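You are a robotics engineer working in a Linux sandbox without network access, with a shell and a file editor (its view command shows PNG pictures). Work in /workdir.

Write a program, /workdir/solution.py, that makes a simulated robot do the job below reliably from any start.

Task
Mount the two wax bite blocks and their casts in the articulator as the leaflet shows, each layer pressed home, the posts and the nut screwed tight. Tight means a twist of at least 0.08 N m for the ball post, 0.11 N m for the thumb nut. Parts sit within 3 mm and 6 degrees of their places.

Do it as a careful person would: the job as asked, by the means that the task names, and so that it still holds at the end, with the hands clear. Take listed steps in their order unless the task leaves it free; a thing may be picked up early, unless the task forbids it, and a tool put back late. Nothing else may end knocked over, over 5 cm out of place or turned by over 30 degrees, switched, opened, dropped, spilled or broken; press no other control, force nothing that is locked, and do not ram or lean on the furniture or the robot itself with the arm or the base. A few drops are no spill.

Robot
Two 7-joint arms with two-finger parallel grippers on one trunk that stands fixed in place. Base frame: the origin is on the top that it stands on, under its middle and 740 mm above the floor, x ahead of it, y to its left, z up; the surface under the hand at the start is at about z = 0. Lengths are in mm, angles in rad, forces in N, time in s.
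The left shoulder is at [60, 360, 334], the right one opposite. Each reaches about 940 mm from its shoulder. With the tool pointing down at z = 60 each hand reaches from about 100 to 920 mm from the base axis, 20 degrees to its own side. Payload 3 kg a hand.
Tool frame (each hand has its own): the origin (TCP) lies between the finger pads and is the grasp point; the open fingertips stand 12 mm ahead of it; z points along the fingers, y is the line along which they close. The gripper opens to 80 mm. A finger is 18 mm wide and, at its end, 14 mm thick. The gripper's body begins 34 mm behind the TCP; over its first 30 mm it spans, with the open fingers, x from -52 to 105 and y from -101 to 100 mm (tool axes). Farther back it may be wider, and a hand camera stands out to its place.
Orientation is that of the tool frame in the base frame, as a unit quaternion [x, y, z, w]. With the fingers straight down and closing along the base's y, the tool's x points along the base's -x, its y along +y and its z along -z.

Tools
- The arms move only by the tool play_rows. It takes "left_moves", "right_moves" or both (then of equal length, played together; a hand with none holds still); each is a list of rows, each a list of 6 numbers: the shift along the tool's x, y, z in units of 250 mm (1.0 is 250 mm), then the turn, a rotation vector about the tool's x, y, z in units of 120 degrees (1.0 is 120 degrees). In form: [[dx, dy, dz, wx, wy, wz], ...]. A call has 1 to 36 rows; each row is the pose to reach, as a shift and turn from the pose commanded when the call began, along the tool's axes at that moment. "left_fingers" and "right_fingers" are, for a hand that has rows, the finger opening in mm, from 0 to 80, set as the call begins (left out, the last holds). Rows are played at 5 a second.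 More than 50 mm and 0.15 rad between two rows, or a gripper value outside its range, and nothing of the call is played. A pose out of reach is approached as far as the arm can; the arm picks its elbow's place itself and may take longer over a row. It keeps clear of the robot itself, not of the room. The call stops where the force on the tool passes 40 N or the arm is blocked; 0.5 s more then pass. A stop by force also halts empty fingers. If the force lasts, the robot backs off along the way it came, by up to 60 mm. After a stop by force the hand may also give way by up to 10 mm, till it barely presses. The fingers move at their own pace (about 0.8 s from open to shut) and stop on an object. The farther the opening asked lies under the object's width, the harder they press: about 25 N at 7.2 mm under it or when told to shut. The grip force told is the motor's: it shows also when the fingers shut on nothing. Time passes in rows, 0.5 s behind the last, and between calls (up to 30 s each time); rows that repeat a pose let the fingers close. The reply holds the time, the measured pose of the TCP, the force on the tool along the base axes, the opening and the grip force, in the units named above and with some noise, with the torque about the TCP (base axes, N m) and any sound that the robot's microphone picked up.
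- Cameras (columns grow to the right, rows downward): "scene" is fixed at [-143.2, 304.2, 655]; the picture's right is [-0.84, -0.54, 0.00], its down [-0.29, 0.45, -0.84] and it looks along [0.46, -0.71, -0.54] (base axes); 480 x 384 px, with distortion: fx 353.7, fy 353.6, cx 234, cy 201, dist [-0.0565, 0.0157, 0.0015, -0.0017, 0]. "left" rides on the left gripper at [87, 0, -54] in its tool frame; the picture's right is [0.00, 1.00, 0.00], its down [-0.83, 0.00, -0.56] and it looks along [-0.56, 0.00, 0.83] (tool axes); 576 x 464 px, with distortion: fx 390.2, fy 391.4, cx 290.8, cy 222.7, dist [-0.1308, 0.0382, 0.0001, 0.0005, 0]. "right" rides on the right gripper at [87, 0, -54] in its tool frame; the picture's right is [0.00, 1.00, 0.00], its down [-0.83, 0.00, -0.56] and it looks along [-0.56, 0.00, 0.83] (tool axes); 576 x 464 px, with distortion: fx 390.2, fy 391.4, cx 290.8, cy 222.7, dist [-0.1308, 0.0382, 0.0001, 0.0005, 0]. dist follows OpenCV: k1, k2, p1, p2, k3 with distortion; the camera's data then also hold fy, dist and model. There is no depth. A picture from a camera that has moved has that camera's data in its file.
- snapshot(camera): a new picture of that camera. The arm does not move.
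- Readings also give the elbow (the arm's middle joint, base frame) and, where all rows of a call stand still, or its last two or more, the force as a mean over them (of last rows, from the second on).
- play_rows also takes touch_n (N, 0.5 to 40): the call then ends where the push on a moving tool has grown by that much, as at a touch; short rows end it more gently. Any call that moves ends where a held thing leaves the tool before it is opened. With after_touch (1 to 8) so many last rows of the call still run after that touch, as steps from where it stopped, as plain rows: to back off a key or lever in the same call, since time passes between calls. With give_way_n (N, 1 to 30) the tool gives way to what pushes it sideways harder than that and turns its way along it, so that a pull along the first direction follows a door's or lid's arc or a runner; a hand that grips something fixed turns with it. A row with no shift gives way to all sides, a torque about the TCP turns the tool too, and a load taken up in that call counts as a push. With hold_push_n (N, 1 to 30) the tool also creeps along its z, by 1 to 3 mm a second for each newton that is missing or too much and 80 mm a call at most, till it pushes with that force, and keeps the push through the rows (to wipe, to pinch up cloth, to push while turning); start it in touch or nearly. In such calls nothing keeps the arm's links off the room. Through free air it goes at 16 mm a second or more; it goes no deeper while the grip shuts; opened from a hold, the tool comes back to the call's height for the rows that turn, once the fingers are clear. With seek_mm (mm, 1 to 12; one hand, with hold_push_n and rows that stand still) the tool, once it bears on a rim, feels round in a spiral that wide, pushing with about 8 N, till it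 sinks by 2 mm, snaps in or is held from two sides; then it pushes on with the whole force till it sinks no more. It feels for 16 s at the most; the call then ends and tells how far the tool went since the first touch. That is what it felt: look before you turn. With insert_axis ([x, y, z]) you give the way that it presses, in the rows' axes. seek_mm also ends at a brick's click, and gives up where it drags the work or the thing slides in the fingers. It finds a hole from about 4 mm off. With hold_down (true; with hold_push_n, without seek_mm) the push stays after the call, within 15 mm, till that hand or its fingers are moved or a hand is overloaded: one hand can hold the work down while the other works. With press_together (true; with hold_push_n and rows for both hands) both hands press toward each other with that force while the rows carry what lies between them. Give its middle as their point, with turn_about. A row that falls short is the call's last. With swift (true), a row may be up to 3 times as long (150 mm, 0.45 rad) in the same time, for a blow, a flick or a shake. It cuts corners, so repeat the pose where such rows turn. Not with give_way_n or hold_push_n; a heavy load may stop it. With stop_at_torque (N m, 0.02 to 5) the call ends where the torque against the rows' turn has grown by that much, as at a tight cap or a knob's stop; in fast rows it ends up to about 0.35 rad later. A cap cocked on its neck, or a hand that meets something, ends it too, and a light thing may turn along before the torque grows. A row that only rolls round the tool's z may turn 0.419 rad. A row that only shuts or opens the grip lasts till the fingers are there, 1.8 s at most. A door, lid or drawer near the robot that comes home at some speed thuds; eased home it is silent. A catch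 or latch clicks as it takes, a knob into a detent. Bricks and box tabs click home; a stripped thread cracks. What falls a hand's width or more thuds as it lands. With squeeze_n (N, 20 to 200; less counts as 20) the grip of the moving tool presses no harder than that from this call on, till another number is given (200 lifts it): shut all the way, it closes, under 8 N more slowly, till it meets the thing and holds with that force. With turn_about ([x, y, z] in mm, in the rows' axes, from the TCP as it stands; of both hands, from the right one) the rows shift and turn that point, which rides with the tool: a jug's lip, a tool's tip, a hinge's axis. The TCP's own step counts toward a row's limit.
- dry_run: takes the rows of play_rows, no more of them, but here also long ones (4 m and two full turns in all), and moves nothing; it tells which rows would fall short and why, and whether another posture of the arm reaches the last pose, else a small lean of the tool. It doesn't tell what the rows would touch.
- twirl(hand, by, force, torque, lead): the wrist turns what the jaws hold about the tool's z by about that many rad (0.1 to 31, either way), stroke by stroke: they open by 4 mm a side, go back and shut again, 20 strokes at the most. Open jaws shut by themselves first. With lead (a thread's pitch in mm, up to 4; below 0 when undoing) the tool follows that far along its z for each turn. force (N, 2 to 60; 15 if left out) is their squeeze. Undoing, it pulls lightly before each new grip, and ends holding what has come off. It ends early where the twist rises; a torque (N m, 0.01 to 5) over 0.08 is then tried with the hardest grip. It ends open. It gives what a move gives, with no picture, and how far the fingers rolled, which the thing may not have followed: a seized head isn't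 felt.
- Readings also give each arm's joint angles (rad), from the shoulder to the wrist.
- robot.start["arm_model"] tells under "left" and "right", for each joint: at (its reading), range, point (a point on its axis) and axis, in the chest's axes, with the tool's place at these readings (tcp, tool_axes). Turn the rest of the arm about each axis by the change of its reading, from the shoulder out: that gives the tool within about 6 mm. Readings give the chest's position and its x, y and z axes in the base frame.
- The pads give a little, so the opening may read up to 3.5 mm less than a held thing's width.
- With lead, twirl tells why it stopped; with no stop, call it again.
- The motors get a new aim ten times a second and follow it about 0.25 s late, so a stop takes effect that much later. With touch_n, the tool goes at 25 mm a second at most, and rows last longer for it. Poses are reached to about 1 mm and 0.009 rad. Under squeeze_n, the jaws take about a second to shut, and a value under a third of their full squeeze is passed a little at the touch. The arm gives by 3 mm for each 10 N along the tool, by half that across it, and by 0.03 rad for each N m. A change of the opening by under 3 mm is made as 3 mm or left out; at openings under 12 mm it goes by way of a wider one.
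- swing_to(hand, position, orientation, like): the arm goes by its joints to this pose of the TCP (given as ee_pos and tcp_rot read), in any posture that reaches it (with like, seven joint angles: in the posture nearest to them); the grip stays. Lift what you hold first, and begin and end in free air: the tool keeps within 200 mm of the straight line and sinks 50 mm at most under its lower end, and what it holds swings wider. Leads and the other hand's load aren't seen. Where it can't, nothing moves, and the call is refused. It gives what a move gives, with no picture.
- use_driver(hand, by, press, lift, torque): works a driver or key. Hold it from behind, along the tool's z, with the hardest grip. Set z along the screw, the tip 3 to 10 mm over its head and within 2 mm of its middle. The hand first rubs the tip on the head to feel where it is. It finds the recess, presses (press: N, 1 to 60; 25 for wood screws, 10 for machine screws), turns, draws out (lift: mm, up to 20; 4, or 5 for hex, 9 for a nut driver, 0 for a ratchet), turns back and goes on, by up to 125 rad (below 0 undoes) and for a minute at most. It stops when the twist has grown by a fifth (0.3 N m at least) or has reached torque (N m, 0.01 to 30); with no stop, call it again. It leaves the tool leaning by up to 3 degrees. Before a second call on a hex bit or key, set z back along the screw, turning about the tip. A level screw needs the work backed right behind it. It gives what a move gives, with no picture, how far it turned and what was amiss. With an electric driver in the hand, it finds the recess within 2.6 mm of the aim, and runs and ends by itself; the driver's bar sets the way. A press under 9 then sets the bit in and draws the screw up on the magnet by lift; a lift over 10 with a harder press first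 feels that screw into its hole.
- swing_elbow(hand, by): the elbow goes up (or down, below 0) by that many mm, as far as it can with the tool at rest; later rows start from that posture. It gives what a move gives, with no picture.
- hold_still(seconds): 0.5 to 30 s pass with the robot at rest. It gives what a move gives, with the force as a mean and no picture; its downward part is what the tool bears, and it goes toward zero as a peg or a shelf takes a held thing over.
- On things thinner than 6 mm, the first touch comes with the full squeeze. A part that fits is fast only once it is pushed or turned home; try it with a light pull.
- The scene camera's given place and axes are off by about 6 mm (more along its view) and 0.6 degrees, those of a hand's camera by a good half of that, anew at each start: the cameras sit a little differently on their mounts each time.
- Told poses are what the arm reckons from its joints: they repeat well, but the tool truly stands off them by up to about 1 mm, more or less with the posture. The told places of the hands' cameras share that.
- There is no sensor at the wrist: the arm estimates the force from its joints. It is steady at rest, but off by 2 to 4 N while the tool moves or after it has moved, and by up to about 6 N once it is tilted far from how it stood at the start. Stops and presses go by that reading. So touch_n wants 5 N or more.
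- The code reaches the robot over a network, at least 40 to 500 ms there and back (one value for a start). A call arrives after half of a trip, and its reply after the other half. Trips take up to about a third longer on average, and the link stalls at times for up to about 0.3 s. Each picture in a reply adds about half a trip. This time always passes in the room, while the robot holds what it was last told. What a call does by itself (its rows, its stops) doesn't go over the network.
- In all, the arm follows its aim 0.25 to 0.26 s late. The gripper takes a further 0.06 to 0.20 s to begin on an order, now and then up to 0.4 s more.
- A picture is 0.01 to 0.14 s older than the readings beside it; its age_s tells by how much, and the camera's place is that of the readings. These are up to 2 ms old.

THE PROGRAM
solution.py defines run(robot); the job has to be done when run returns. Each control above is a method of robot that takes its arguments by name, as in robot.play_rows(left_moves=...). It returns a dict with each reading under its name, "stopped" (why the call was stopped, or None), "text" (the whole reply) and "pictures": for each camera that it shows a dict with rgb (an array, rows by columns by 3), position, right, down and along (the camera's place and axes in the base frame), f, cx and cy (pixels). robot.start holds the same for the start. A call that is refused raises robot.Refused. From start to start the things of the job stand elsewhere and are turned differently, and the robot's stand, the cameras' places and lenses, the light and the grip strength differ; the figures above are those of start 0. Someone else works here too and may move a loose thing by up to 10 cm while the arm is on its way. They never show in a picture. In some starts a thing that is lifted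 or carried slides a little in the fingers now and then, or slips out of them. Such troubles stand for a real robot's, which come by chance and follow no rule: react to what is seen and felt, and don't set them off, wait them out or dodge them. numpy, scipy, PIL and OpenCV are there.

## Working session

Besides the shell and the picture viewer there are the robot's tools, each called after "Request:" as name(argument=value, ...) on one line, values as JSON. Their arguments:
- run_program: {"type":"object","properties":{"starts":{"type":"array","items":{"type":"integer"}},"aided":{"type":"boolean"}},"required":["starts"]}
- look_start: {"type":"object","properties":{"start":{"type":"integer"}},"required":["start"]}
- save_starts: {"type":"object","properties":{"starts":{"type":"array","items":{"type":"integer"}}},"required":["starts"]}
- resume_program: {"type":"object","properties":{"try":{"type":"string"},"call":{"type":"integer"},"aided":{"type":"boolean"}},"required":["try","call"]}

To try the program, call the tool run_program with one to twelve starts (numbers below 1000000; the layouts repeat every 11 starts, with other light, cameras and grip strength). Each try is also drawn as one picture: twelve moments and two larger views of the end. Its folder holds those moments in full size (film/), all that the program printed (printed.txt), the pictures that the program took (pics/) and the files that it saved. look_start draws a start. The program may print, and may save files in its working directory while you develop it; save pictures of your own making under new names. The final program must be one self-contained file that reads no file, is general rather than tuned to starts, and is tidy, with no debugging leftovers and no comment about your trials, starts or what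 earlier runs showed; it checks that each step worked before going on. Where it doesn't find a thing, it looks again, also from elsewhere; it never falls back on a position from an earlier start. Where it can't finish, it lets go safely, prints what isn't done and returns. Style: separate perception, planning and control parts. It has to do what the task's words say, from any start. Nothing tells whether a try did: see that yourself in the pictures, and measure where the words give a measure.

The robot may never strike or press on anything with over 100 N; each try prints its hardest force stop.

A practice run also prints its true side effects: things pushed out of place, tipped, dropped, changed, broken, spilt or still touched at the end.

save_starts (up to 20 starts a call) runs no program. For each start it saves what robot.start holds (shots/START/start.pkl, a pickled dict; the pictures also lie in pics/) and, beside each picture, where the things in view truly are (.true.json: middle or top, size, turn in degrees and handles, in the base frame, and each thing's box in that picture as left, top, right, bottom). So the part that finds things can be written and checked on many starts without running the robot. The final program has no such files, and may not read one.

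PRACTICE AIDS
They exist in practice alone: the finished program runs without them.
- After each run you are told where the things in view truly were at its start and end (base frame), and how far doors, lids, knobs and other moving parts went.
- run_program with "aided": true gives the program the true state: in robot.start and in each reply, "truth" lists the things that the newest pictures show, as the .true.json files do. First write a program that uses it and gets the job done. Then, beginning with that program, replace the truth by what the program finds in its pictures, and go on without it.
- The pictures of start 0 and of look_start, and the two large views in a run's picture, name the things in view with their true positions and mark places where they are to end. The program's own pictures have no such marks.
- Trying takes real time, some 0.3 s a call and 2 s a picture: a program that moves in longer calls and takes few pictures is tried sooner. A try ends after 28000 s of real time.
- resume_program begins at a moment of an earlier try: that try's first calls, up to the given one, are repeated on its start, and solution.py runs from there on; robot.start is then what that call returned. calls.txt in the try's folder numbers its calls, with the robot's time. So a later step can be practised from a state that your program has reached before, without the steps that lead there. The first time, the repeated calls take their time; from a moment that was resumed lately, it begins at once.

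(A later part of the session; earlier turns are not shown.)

```bash
cd /workdir && ls && wc -l src/*.py dev/*.py && cat src/10_geometry.py src/20_models.py
```

```text
dev
pics
runs
shots
solution.py
src
start0
   166 src/10_geometry.py
    96 src/20_models.py
    81 src/25_parts.py
   195 src/30_vision.py
    51 src/35_survey.py
   404 src/40_planning.py
   115 src/50_control.py
   167 src/60_job.py
    48 dev/ba.py
     3 dev/core.py
    35 dev/data.py
    17 dev/e1.py
    33 dev/e2.py
    78 dev/e3.py
    82 dev/e4.py
    30 dev/e5.py
    26 dev/e6.py
    37 dev/feas.py
    18 dev/hand.py
    45 dev/kin.py
    11 dev/layouts.py
    36 dev/lib0.py
    36 dev/lib1.py
   106 dev/lib2.py
    93 dev/rig.py
   120 dev/shapes.py
    12 dev/sheet.py
    20 dev/show.py
  2161 total
import functools
import itertools
import re
from dataclasses import dataclass, field, replace

import cv2
import numpy as np
from scipy.interpolate import CubicSpline
from scipy.ndimage import gaussian_filter1d, maximum_filter1d
from scipy.spatial.distance import cdist
from scipy.spatial.transform import Rotation


# ----------------------------------------------------------------------------------------------
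# Geometry. Poses are 4 x 4 matrices, lengths are in mm, angles in degrees unless said otherwise.
# ----------------------------------------------------------------------------------------------

def pose_of(position=(0, 0, 0), rotation=None):
    pose = np.eye(4)
    pose[:3, 3] = position
    if rotation is not None:
        pose[:3, :3] = rotation
    return pose


def shift(x=0.0, y=0.0, z=0.0):
    return pose_of((x, y, z))


def spin(vector):
    """Rotation matrix of a rotation vector in rad."""
    return cv2.Rodrigues(np.asarray(vector, float))[0]


def spin_of(rotation):
    return Rotation.from_matrix(rotation[:3, :3]).as_rotvec()


def turn(axis, degrees):
    return pose_of(rotation=spin(np.eye(3)["xyz".index(axis)] * np.radians(degrees)))


def inverse(pose):
    return pose_of(-pose[:3, :3].T @ pose[:3, 3], pose[:3, :3].T)


def apply(pose, points):
    return np.asarray(points, float) @ pose[:3, :3].T + pose[:3, 3]


def yaw_of(pose):
    return np.degrees(np.arctan2(pose[1, 0] - pose[0, 1], pose[0, 0] + pose[1, 1]))


def lean_of(pose):
    return np.degrees(np.arccos(np.clip(pose[2, 2], -1, 1)))


def level(pose):
    return pose_of(pose[:3, 3]) @ turn("z", yaw_of(pose))


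def at_height(pose, z):
    return pose_of((pose[0, 3], pose[1, 3], z), pose[:3, :3])


def wrap(degrees):
    return (degrees + 180) % 360 - 180


def unit(vectors):
    return vectors / np.maximum(np.linalg.norm(vectors, axis=-1, keepdims=True), 1e-9)


def distance(a, b):
    return float(np.linalg.norm(a[:3, 3] - b[:3, 3]))


def angle(a, b):
    return float(np.degrees(np.linalg.norm(spin_of(inverse(a) @ b))))


def between(a, b, share):
    rotation = a[:3, :3] @ spin(spin_of(inverse(a) @ b) * share)
    return pose_of(a[:3, 3] + share * (b[:3, 3] - a[:3, 3]), rotation)


class Mesh:
    """Closed shells, each lofted through rings of equally many points."""

    CREASE = np.cos(np.radians(55))

    def __init__(self, *lofts):
        self.lofts = [np.asarray(loft, float) for loft in lofts]
        points, faces, count = [], [], 0
        for loft in self.lofts:
            shell_points, shell_faces = self._shell(loft)
            points.append(shell_points)
            faces.append(shell_faces + count)
            count += len(shell_points)
        self.points, self.faces = np.vstack(points), np.vstack(faces)
        a, b, c = self.points[self.faces].transpose(1, 0, 2)
        self.normals = unit(np.cross(b - a, c - a))
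        sides = np.sort(self.faces[:, [0, 1, 1, 2, 2, 0]].reshape(-1, 2), axis=1)
        order = np.lexsort(sides.T)
        self.edges, self.edge_faces = sides[order[::2]], (order // 3).reshape(-1, 2)
        first, second = self.normals[self.edge_faces].transpose(1, 0, 2)
        self.creases = (first * second).sum(1) < self.CREASE

    @staticmethod
    def _shell(loft):
        rings, size = loft.shape[:2]
        points = np.vstack([loft.reshape(-1, 3), loft[0].mean(0), loft[-1].mean(0)])
        here, beside = np.arange(size), (np.arange(size) + 1) % size
        last, hub = (rings - 1) * size, np.full(size, rings * size)
        faces = [np.c_[beside, here, hub], np.c_[last + here, last + beside, hub + 1]]
        for start in range(0, last, size):
            faces += [np.c_[here, beside, beside + size] + start, np.c_[here, beside + size, here + size] + start]
        faces = np.vstack(faces)
        return points, faces if np.linalg.det(points[faces]).sum() > 0 else faces[:, ::-1]


def mirrored(half):
    """Outline from its half at x >= 0."""
    half = np.asarray(half, float)
    return np.vstack([half, (half[half[:, 0] > 0] * (-1, 1))[::-1]])


def rounded(outline, radius):
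    """Outline with its corners replaced by curves that begin so far from them."""
    back, ahead = (unit(np.roll(outline, step, 0) - outline) * radius for step in (1, -1))
    curves = [outline + back * (1 - s) ** 2 + ahead * s ** 2 for s in (0, 0.33, 0.67, 1)]
    return np.stack(curves, 1).reshape(-1, 2)


def prism(outline, levels):
    """Loft of an outline through (scale, height) levels."""
    return [np.c_[outline * scale, np.full(len(outline), z)] for scale, z in levels]


def slab(outline, bottom, top, hub):
    """Loft of a flat plate whose outline is star-shaped about the hub."""
    return np.array(prism(outline - hub, [(1e-3, bottom), (1, bottom), (1, top), (1e-3, top)])) + (*hub, 0)


def lathe(profile, x=0.0, y=0.0, sides=20):
    """Loft of a (radius, height) profile about an upright axis."""
    angles = np.arange(sides) * 2 * np.pi / sides
    circle = np.c_[np.cos(angles), np.sin(angles)] * 2 / (1 + np.cos(np.pi / sides))
    return np.array(prism(circle, profile)) + (x, y, 0)


def block(x, y, z):
    return prism(np.array([(x[0], y[0]), (x[1], y[0]), (x[1], y[1]), (x[0], y[1])]), [(1, z[0]), (1, z[1])])


def sweep(half_arch, section, end=1.0, stations=21, swell=0.0):
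    """Loft of an (outward, height) section along an arch; swell moves its outer half out at each station."""
    half = np.asarray(half_arch, float)
    curve = CubicSpline(np.linspace(-1, 1, 2 * len(half) - 1), np.vstack([(half[:0:-1] * (-1, 1)), half]))
    along = np.linspace(-end, end, stations)
    outward = unit(curve(along, 1)[:, ::-1] * (1, -1))
    offset, height = np.asarray(section, float).T
    offset = offset + np.outer(np.broadcast_to(swell, stations), offset > 0)
    plan = curve(along)[:, None] + outward[:, None] * offset[..., None]
    return np.dstack([plan, np.tile(height, (stations, 1))])


# ----------------------------------------------------------------------------------------------
# The kit. In a part's frame x runs across, y to the rear and z up from where the part rests.
# ----------------------------------------------------------------------------------------------

KEYS = ((18, 13), (-18, 13), (0, -16))
STUDS = ((50, 64), (-50, 64))
PEG = (0, -68)
PLATE_OUTLINE = mirrored([(0, -29), (15.3, -27.9), (24.1, -24.9), (30.1, -19.9), (33.7, -12.8), (34.9, 0),
                          (33.7, 12.8), (30.1, 19.9), (24.1, 24.9), (15.3, 27.9), (0, 29)])
CAST_OUTLINE = mirrored([(0, -30.4), (19, -24.9), (33, 2), (33, 20), (25, 28.5)])
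CAST_ARCH = [(0, -22), (8.5, -18.4), (15, -9.6), (19.6, 1), (22, 11), (23.5, 23.5)]
WAX_ARCH = [(0, -15.2), (7.6, -12), (14.3, -4.6), (18.7, 5.3), (21.6, 15.5), (23.5, 27.4)]


def keys(z, places=KEYS):
    return [lathe([(3.5, z), (3.2, z + 2.5), (2, z + 5)], x, y, 10) for x, y in places]


def spot(radius, z, x=0, y=0):
    return lathe([(radius, z), (radius, z + 0.05)], x, y, 12)


def heel(side):
    angles = np.arange(8) * np.pi / 4
    return [np.c_[side * (x + half_width * np.cos(angles)), np.full(8, y), z + half_height * np.sin(angles)]
            for x, half_width, y, z, half_height in ((23.1, 13.2, 21, 15.1, 7.6), (23.8, 9.9, 29, 14.6, 4.9),
                                                     (24.2, 5.5, 33.6, 11.6, 5.5))]


MESHES = {
    "base": Mesh(
        slab(rounded(mirrored([(22, -90), (40, -20), (40, 35), (66, 46), (66, 80)]), 4), 3.5, 13, (0, 60)),
        spot(6.8, 13), *keys(13), lathe([(3.9, 13), (3.6, 16), (2.2, 19)], *PEG, 10),
        *[lathe([(3, 13), (3, 21.5), (2, 22.5)], x, y, 10) for x, y in STUDS]),
    "white plate": Mesh(prism(PLATE_OUTLINE, [(1, 0), (1, 6.5), (0.93, 13.5), (0.99, 19), (0.985, 20)]), *keys(20)),
    "horseshoe cast": Mesh(
        prism(CAST_OUTLINE, [(1, 0), (1, 6.8)]), heel(1), heel(-1),
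        sweep(CAST_ARCH, [(8.2, 6.6), (12.8, 14.9), (12.1, 17.6), (-7.9, 19.8), (-12.2, 15), (-8.1, 6.7)]),
        sweep(CAST_ARCH, [(6.4, 19.4), (4.8, 24.9), (3, 26.4), (-3.8, 26.4), (-4.3, 25.3), (-7.7, 19.6)], 0.9, 17)),
    "horseshoe block": Mesh(
        sweep(WAX_ARCH, [(9.3, 0.9), (8.3, 5.8), (-7.9, 6.5), (-9.6, 1.2)]),
        sweep(WAX_ARCH, [(8.2, 5.8), (5.7, 13), (5.9, 17), (4.4, 20.2), (-5, 20.2), (-6.4, 17), (-6, 12), (-8, 5.8)], 0.93)),
    "palate block": Mesh(
        sweep(WAX_ARCH, [(9.3, 18.4), (7, 13.8), (-6.1, 10.1), (-9.5, 18)]),
        sweep(WAX_ARCH, [(6.7, 13.8), (4.9, 2), (4.2, 0), (-4.6, 0), (-6.4, 2.3), (-6.6, 11.4)], 0.94),
        [np.c_[np.array([15.1, 6.3, -6.3, -15.1]) * scale, np.full(4, y), [17.5, 18.3, 18.3, 17.5]]
         for scale, y in ((0.3, -8), (1, 26))]),
    "keyed cast": Mesh(
        prism(CAST_OUTLINE, [(1, 8.8), (1, 21.3)]), *keys(21.3),
        sweep([(0, -20), (7, -17.5), (13, -11), (17.5, -2), (20.5, 9), (22, 21)],
              [(6.5, 8.8), (4.5, 2), (0, 0), (-4.5, 2), (-6.5, 8.8)], 1, 11)),
    "blue plate": Mesh(
        prism(PLATE_OUTLINE, [(0.99, 0), (1, 1.5), (1, 6.5), (0.91, 10), (0.99, 14.8)]),
        prism(PLATE_OUTLINE, [(1, 14.8), (1, 20.2)]), *keys(20.2, [(0, 18)]),
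        lathe([(3, 20.2), (3, 36), (2, 37)], sides=10)),
    "post": Mesh(lathe([(9, 0), (9, 66), (9.4, 66.5), (9.4, 93), (3, 101), (3, 107), (4.3, 108.5), (5, 111),
                        (4.3, 113.5), (2.5, 115.3), (0.5, 116)])),
    "incisal table": Mesh(lathe([(14.7, 0), (14.5, 9.5), (16, 9.6), (16, 13)], sides=28)),
    "top arm": Mesh(
        slab(rounded(mirrored([(12, -81), (16, -30), (16, 40), (62, 52), (62, 76)]), 3), 9.2, 17, (0, 60)),
        *[spot(3.4, 17, 0, y) for y in (0, 18, PEG[1])], lathe([(8.8, 0), (8.8, 9.2)], *PEG, 12),
        *[lathe([(10.2, 0), (10.2, 9.2)], x, y, 12) for x, y in STUDS]),
    "thumb nut": Mesh(lathe([(8, 0), (8, 4), (13.1, 4.1), (13.1, 14.8)], sides=24), spot(3.2, 14.8)),
    "incisal pin": Mesh(lathe([(0.8, 0), (2.9, 5), (2.9, 113), (7, 113.1), (7, 127)], sides=14)),
    "rack": Mesh(block((-22, 22), (-78, 78), (0, 34))),
}


# ----------------------------------------------------------------------------------------------
# The hand, in the tool frame
# ----------------------------------------------------------------------------------------------

DOWN = turn("y", 180)
PAD_CENTRE = 3.0
HAND_BOXES = np.array([
    ((-19, -100, -60), (19, 100, -35)), ((-25, -102, -112), (25, 102, -60)), ((-31, -45, -112), (31, 45, -60)),
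    ((-52, -19, -84), (0, 19, -45)), ((0, -8, -100), (55, 8, -78)), ((55, -8, -90), (80, 8, -66)),
    ((76, -18, -84), (105, 18, -47)), ((100, -18, -76), (114, 18, -58)),
    ((-47, -30, -190), (47, 30, -110)), ((-33, -47, -190), (33, 47, -110)),
    ((-38, -93, -162), (38, 0, -112)), ((-6, 0, -127), (6, 104, -110))], float)
FINGER_PAD = ((8.7, 0.1, 9.6, -5.6), (8.5, 0.2, 9.6, 9.7), (5.8, 0.2, 10.2, 11.9))
FINGER_BACK = ((8.8, 9.6, 14.4, -5.8), (8.7, 9.5, 14.3, 8.5), (7.3, 9.8, 14.5, 10.8))
FINGER_SHANK = ((10, 23, 33, -34), (9.2, 8.2, 15.5, -5.9))


def finger_mesh(opening, pieces=(FINGER_PAD, FINGER_BACK, FINGER_SHANK)):
    return Mesh(*[[[(x, side * (opening / 2 + y), z) for x, y in ((w, inner), (w, outer), (-w, outer), (-w, inner))]
                   for w, inner, outer, z in piece] for piece in pieces for side in (1, -1)])


def finger_boxes(opening):
    one = np.array([((-9, 0, -6), (9, 14.5, 12)), ((-10, 8, -20), (10, 24, -6)), ((-10, 16, -34), (10, 33, -20))])
    one = one + (0, opening / 2, 0)
    return np.vstack([one, np.sort(one * (1, -1, 1), axis=1)])
```

```bash
cd /workdir && cat src/25_parts.py src/30_vision.py src/35_survey.py
```

```text
# ----------------------------------------------------------------------------------------------
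# The leaflet: what goes where, and where each part may be held
# ----------------------------------------------------------------------------------------------

@dataclass(frozen=True)
class Grip:
    """Where the pads meet a part: their middle (x, y), the height of their tips, and the turns about the
    part's z at which they may close (0 closes along y). A rough grip serves to carry but not to mount."""
    point: tuple
    turns: tuple
    width: float
    opening: float
    cost: float = 0.0
    rough: bool = False
    aside: float = 0.0

    def pose(self, yaw, tilt, roll=0.0):
        """The tool in the part's frame; a positive tilt raises the camera's side of the hand."""
        reach = 9 * (np.cos(np.radians(tilt)) + abs(np.sin(np.radians(tilt))))
        middle = shift(*self.point) @ turn("z", yaw) @ shift(self.aside * np.sign(tilt), 0, reach)
        return middle @ turn("x", roll) @ turn("y", tilt) @ DOWN @ shift(z=-PAD_CENTRE)


def both_sides(point, yaw, *rest):
    """A grip and its mirror image."""
    return tuple(Grip((side * point[0], *point[1:]), (side * yaw, side * yaw + 180), *rest) for side in (1, -1))


@dataclass(frozen=True, eq=False)
class Part:
    name: str
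    kind: str
    fixing: str
    seat: np.ndarray
    grips: tuple
    push: Grip = None
    squeeze: float = 200.0
    rolls: tuple = (0,)

    @property
    def mesh(self):
        return MESHES[self.kind]

    @property
    def round(self):
        return self.kind in ROUND


ROUND = ("post", "incisal table", "thumb nut", "incisal pin")
ACROSS, ALONG, ALL_ROUND = (90, 270), (0, 180), tuple(range(0, 360, 10))
ROLLS = (0, -7, 7)
PLATE_GRIPS = (Grip((0, 0, 4), ACROSS, 69.7, 80, 0.2), Grip((0, 0, 4), ALONG, 57.6, 70),
               *both_sides((0, 0, 4), 35, 68.5, 80, 1.0), *both_sides((0, 0, 4), 60, 72, 80, 1.0))
POST_GRIPS = (Grip((0, 0, 79), ALL_ROUND, 18, 36),)
BASE = Part("articulator base", "base", "", np.eye(4), (Grip((0, -46, 3.5), ACROSS, 71, 80),))
RACK = Part("post holder", "rack", "", np.eye(4), ())
LEAFLET = (
    Part("white-topped plate", "white plate", "press", shift(z=13), PLATE_GRIPS,
         Grip((0, 0, 20), ACROSS, 0, 14), rolls=ROLLS),
    Part("horseshoe cast", "horseshoe cast", "press", shift(z=33.3), (Grip((0, 6, 5), ACROSS, 70, 80),),
         Grip((0, 0, 27), ACROSS, 0, 28)),
    Part("horseshoe bite block", "horseshoe block", "press", shift(0, -7.4, 54.2), both_sides((20.8, 12, 10), 75, 10, 24),
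         Grip((0, 5, 20.5), ACROSS, 0, 26)),
    Part("palate bite block", "palate block", "press", shift(0, -7.4, 74.5),
         (Grip((0, 10, 4), ACROSS, 62, 74), Grip((0, 1, 4), ALONG, 51, 66, 0.5), *both_sides((5.9, 8.5, 4), 124, 65, 78, 1.0, True)),
         Grip((0, 5, 19), ACROSS, 0, 26), squeeze=20),
    Part("keyed cast", "keyed cast", "press", shift(z=88),
         (Grip((0, 7, 8), ACROSS, 66, 78), Grip((0, -1, 8), ALONG, 58.5, 72), *both_sides((1.5, 4.5, 8), 125, 68, 80, 1.0)),
         Grip((0, 0, 21.3), ACROSS, 0, 14), rolls=ROLLS),
    Part("blue-topped plate", "blue plate", "press", shift(z=109.5), PLATE_GRIPS,
         Grip((0, 0, 20.2), ACROSS, 0, 18), rolls=ROLLS),
    Part("first ball post", "post", "screw", shift(*STUDS[0], 13), POST_GRIPS),
    Part("second ball post", "post", "screw", shift(*STUDS[1], 13), POST_GRIPS),
    Part("incisal table", "incisal table", "set", shift(*PEG, 13),
         (Grip((0, 0, 3), ALL_ROUND, 31.5, 44), Grip((0, 0, 3), ALL_ROUND, 31.5, 44, 0.3, aside=4))),
    Part("top arm", "top arm", "set", shift(z=120.5), (Grip((0, 24, 9.5), ACROSS, 32, 48),), rolls=ROLLS),
    Part("thumb nut", "thumb nut", "screw", shift(z=137.5), (Grip((0, 0, 4), ALL_ROUND, 26, 40),)),
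    Part("incisal pin", "incisal pin", "set", shift(*PEG, 26), (Grip((0, 0, 114), ALL_ROUND, 14, 34),)),
)


# ----------------------------------------------------------------------------------------------
# Perception, part 1: pictures, and the fit of a mesh to the edges in them
# ----------------------------------------------------------------------------------------------

CAMERA_MOUNT = pose_of((87.0, 0.0, -54.0), Rotation.from_matrix(
    [[0, -0.8266, -0.5628], [1, 0, 0], [0, -0.5628, 0.8266]]).as_matrix())


class View:
    """A picture with its camera. The correction is the camera's true pose in its told frame."""

    def __init__(self, picture, correction=np.eye(4), opening=80.0):
        axes = np.array([picture["right"], picture["down"], picture["along"]], float).T
        told = pose_of(picture["position"], Rotation.from_matrix(axes).as_matrix())
        self.camera = told @ correction
        self.tool = told @ inverse(CAMERA_MOUNT)
        self.opening = opening
        self.rgb = np.asarray(picture["rgb"])[..., :3].astype(np.float32)
        self.focal = np.array([picture["f"], picture.get("fy", picture["f"])], float)
        self.centre = np.array([picture["cx"], picture["cy"]], float)
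        self.lens = np.array(picture.get("dist", np.zeros(5)), float)
        self.size = np.array(self.rgb.shape[1::-1])
        self.tones = cv2.GaussianBlur(np.sqrt(self.rgb + 8) * 20, (0, 0), 0.6)

    def project(self, points):
        local = apply(inverse(self.camera), points)
        x, y = np.moveaxis(np.clip(local[..., :2] / np.maximum(local[..., 2:], 1.0), -1.5, 1.5), -1, 0)
        k1, k2, p1, p2, k3 = self.lens
        r2 = x * x + y * y
        radial = 1 + r2 * (k1 + r2 * (k2 + r2 * k3))
        bent = np.stack([x * radial + 2 * p1 * x * y + p2 * (r2 + 2 * x * x),
                         y * radial + 2 * p2 * x * y + p1 * (r2 + 2 * y * y)], -1)
        return bent * self.focal + self.centre

    def rays(self, pixels):
        matrix = np.array([[self.focal[0], 0, self.centre[0]], [0, self.focal[1], self.centre[1]], [0, 0, 1]])
        flat = cv2.undistortPoints(np.asarray(pixels, float).reshape(-1, 1, 2), matrix, self.lens)[:, 0]
        return unit(np.c_[flat, np.ones(len(flat))] @ self.camera[:3, :3].T)

    def on_plane(self, pixels, z):
        rays, origin = self.rays(pixels), self.camera[:3, 3]
        return origin + rays * ((z - origin[2]) / np.minimum(rays[:, 2:], -1e-3))

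    def inside(self, pixels, margin=3):
        return ((pixels >= margin) & (pixels <= self.size - 1 - margin)).all(-1)

    def hidden(self, points, bodies):
        """Which points have one of the (mesh, pose) bodies between them and the camera."""
        origin = self.camera[:3, 3]
        rays = (points - origin).astype(np.float32)
        limit = 1 + 0.6 / np.linalg.norm(rays, axis=1, keepdims=True)
        hidden = np.zeros(len(points), bool)
        for mesh, pose in bodies:
            corners = (apply(pose, mesh.points) - origin)[mesh.faces]
            corners = corners[np.linalg.det(corners) < -1e-3]
            a, b, c = (rays @ row.T for row in np.linalg.inv(corners).astype(np.float32).transpose(2, 0, 1))
            hidden |= ((np.minimum(np.minimum(a, b), c) > 0) & (a + b + c > limit)).any(1)
        return hidden


def sample(image, pixels):
    pixels = pixels.astype(np.float32)
    return cv2.remap(image, pixels[..., 0], pixels[..., 1], cv2.INTER_LINEAR, borderMode=cv2.BORDER_REPLICATE)


@dataclass
class Outline:
    """Points on the edges of a mesh that a view should show."""
    edges: np.ndarray
    shares: np.ndarray
    points: np.ndarray
    pixels: np.ndarray
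    normals: np.ndarray


def outline(view, mesh, pose, others=(), spacing=4.0):
    eye = apply(inverse(pose), view.camera[:3, 3])
    facing = (((eye - mesh.points[mesh.faces[:, 0]]) * mesh.normals).sum(1) > 0)[mesh.edge_faces]
    edges = mesh.edges[(facing[:, 0] != facing[:, 1]) | (mesh.creases & facing.all(1))]
    ends = view.project(apply(pose, mesh.points))[edges]
    lengths = np.linalg.norm(ends[:, 1] - ends[:, 0], axis=1)
    reached = np.cumsum(lengths)
    marks = np.arange(spacing / 2, reached[-1], spacing)
    index = np.searchsorted(reached, marks)
    edges, shares = edges[index], (1 - (reached[index] - marks) / lengths[index])[:, None]
    first, second = mesh.points[edges].transpose(1, 0, 2)
    points = first + shares * (second - first)
    pixels = view.project(apply(pose, points))
    along = unit(view.project(apply(pose, points + unit(second - first) * 0.2)) - pixels)
    keep = view.inside(pixels, 4)
    keep[keep] = ~view.hidden(apply(pose, points[keep]), [(mesh, pose), *others])
    return Outline(edges[keep], shares[keep], points[keep], pixels[keep], along[keep, ::-1] * (1, -1))


def edge_profiles(view, pixels, normals, reach):
    """Strength of the edge across each normal, at whole pixel offsets from -reach to reach."""
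    across = pixels[:, None] + normals[:, None] * np.arange(-reach - 1, reach + 2)[:, None]
    along = (normals[:, ::-1] * (1, -1))[:, None]
    tones = sum(sample(view.tones, across + along * step) for step in (-1.5, 0, 1.5)) / 3
    slope = (tones[:, 2:] - tones[:, :-2]) / 2
    grey = slope.mean(-1, keepdims=True)
    strength = np.sqrt(grey[..., 0] ** 2 + 3 * ((slope - grey) ** 2).mean(-1))
    return strength * view.inside(across[:, 1:-1], 1)


def edge_peaks(profiles):
    """Offsets, to a fraction of a pixel, and weights (0 to 1) of the edges in the profiles."""
    left, middle, right = profiles[:, :-2], profiles[:, 1:-1], profiles[:, 2:]
    peak = (middle > left) & (middle >= right)
    fraction = np.where(peak, (left - right) / np.minimum(2 * (left - 2 * middle + right), -1e-6), 0)
    offsets = np.arange(middle.shape[1]) - middle.shape[1] // 2 + fraction
    nearby = maximum_filter1d(middle, 7, axis=1)
    return offsets, peak * middle ** 2 / (middle ** 2 + 9) * middle / np.maximum(nearby, 1e-6)


def nudge(step):
    """Pose of a small step: three shifts, then three turns in degrees."""
    return pose_of(step[:3], spin(np.radians(step[3:])))


@dataclass
class Fit:
    pose: np.ndarray
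    support: float = 0.0
    count: int = 0
    spread: np.ndarray = field(default_factory=lambda: np.full(6, np.inf))


def fit_edges(scenes, pose, doubt, frame=None, search=True):
    """Move a mesh from a guessed pose onto the edges of the pictures.

    A scene is (view, mesh, bodies that may hide it). Doubt is the standard deviation of the guess for
    three shifts and three turns in the given frame, by default the mesh's own.
    """
    frame = pose if frame is None else frame
    local, doubt = inverse(frame) @ pose, np.maximum(np.asarray(doubt, float), 1e-4)

    def measure(step, reach, spacing):
        moved, slopes, profiles = frame @ nudge(step) @ local, [], []
        for view, mesh, others in scenes:
            line = outline(view, mesh, moved, others, spacing)
            if len(line.points):
                poses = [frame @ nudge(step + 0.01 * way) @ local for way in np.eye(6)]
                moves = np.stack([view.project(apply(p, line.points)) - line.pixels for p in poses], 1) / 0.01
                slopes.append((moves * line.normals[:, None]).sum(-1) * doubt)
                span = reach or int(np.clip(2.5 * np.linalg.norm(slopes[-1], axis=1).max(), 8, 60))
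                profiles.append(edge_profiles(view, line.pixels, line.normals, span))
        if sum(map(len, slopes)) < 12:
            return None, None
        width = max(profile.shape[1] for profile in profiles)
        return np.vstack(slopes), np.vstack([np.pad(p, ((0, 0), ((width - p.shape[1]) // 2,) * 2)) for p in profiles])

    step = np.zeros(6)
    for stage, widths in enumerate(((3.0, 2.0, 1.5), (1.5, 1.0, 1.0), (1.0, 0.8, 0.8))):
        if stage == 0 and search:
            slopes, profiles = measure(step, None, 6.0)
            if slopes is None:
                return Fit(pose)
            step = doubt * search_edges(slopes, edge_peaks(profiles)[1])
        slopes, profiles = measure(step, 9, 3.0)
        if slopes is None:
            return Fit(pose)
        change, support, covariance = settle_edges(slopes, *edge_peaks(profiles), step / doubt, widths)
        step = step + doubt * change
    return Fit(frame @ nudge(step) @ local, support, len(slopes), doubt * np.sqrt(np.diag(covariance)))


def search_edges(slopes, weights):
    """The step, in units of doubt, that brings most outline points onto edges; found by a narrowing random search."""
    random, middle, rows = np.random.default_rng(0), weights.shape[1] // 2, np.arange(len(weights))
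    best, sway = np.zeros((1, 6)), np.median(np.linalg.norm(slopes, axis=1))
    for scale, tries in ((1.2, 4000), (0.35, 60), (0.12, 60), (0.05, 60)):
        blur = float(np.clip(0.3 * scale * sway, 1.0, 4.0))
        merit = np.minimum(gaussian_filter1d(weights ** 2, blur, axis=1, mode="constant") * blur * 2.5, 1.0)
        steps = np.vstack([best, (best[:, None] + scale * random.standard_normal((len(best), tries, 6))).reshape(-1, 6)])
        columns = np.clip(np.rint(steps @ slopes.T).astype(int) + middle, 0, 2 * middle)
        score = merit[rows, columns].mean(1) - 0.004 * (steps ** 2).sum(1)
        best = steps[np.argsort(-score)[:30]]
    return best[0]


def settle_edges(slopes, offsets, weights, start, widths):
    """Least squares with soft matches between outline points and edges, in units of doubt."""
    change = np.zeros(6)
    for width in np.repeat(widths, 3):
        match = weights * np.exp(-0.5 * ((offsets - (slopes @ change)[:, None]) / width) ** 2)
        found = match.sum(1)
        target = (match * offsets).sum(1) / np.maximum(found, 1e-9)
        trust = found / (found + 0.25) / max(1.0, len(slopes) / 60) / (0.6 * width) ** 2
        normal = slopes.T @ (slopes * trust[:, None]) + np.eye(6)
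        change = np.linalg.solve(normal, slopes.T @ (trust * target) - start)
    near = np.abs(offsets - (slopes @ change)[:, None]) < 1.5
    return change, float((weights * near).max(1).mean()), np.linalg.inv(normal)


# ----------------------------------------------------------------------------------------------
# Perception, part 2: what stands where
# ----------------------------------------------------------------------------------------------

def own_fingers(view):
    return finger_mesh(view.opening), view.tool


def camera_correction(views):
    """How a hand camera truly sits on its mount, told from where the finger pads show in pictures from one pose."""
    tool, camera = views[0].tool, views[0].camera
    scenes = [(view, finger_mesh(view.opening, (FINGER_PAD,)), []) for view in views]
    fit = fit_edges(scenes, tool, (2, 2, 2, 0.2, 0.2, 0.2), frame=camera)
    return inverse(CAMERA_MOUNT) @ inverse(fit.pose) @ camera


def measure_held(view, part, in_hand):
    """The pose of a held part in the tool frame."""
    fit = fit_edges([(view, part.mesh, [own_fingers(view)])], view.tool @ in_hand, (2, 1, 1, 1.5, 2, 2), frame=view.tool)
    return inverse(view.tool) @ fit.pose


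class Bench:
    def __init__(self):
        self.things = {}
        self.fixtures = np.zeros((0, 4))

    def free_spots(self, part, now, later):
        return []

    def others(self, view, *parts):
        return [own_fingers(view), *((other.mesh, pose) for other, pose in self.things.items()
                                     if other not in parts and distance(pose, self.things[parts[0]]) < 200)]

    def locate(self, view, part):
        doubt = (2, 2, 0.5, 1.5, 1.5, 0) if part.kind in ("post", "incisal pin") else (2.5, 2.5, 0.5, 0.1, 0.1, 0 if part.round else 3)
        fit = fit_edges([(view, part.mesh, self.others(view, part))], self.things[part], doubt)
        if fit.support < 0.36:
            raise Setback(f"the {part.name} is not where it was seen before")
        self.things[part] = fit.pose
        return fit.pose

    def locate_articulator(self, view, part, in_hand=None):
        """Measure the base together with what has been mounted on it before this part."""
        parts = mounted(part, self.things)
        mesh = Mesh(*[apply(other.seat, loft) for other in parts for loft in other.mesh.lofts])
        hiders = [own_fingers(view), (part.mesh, self.things[part] if in_hand is None else view.tool @ in_hand)]
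        fit = fit_edges([(view, mesh, hiders)], self.things[BASE], (2, 2, 0.7, 0.1, 0.1, 1))
        self.things.update({other: fit.pose @ other.seat for other in parts})
```

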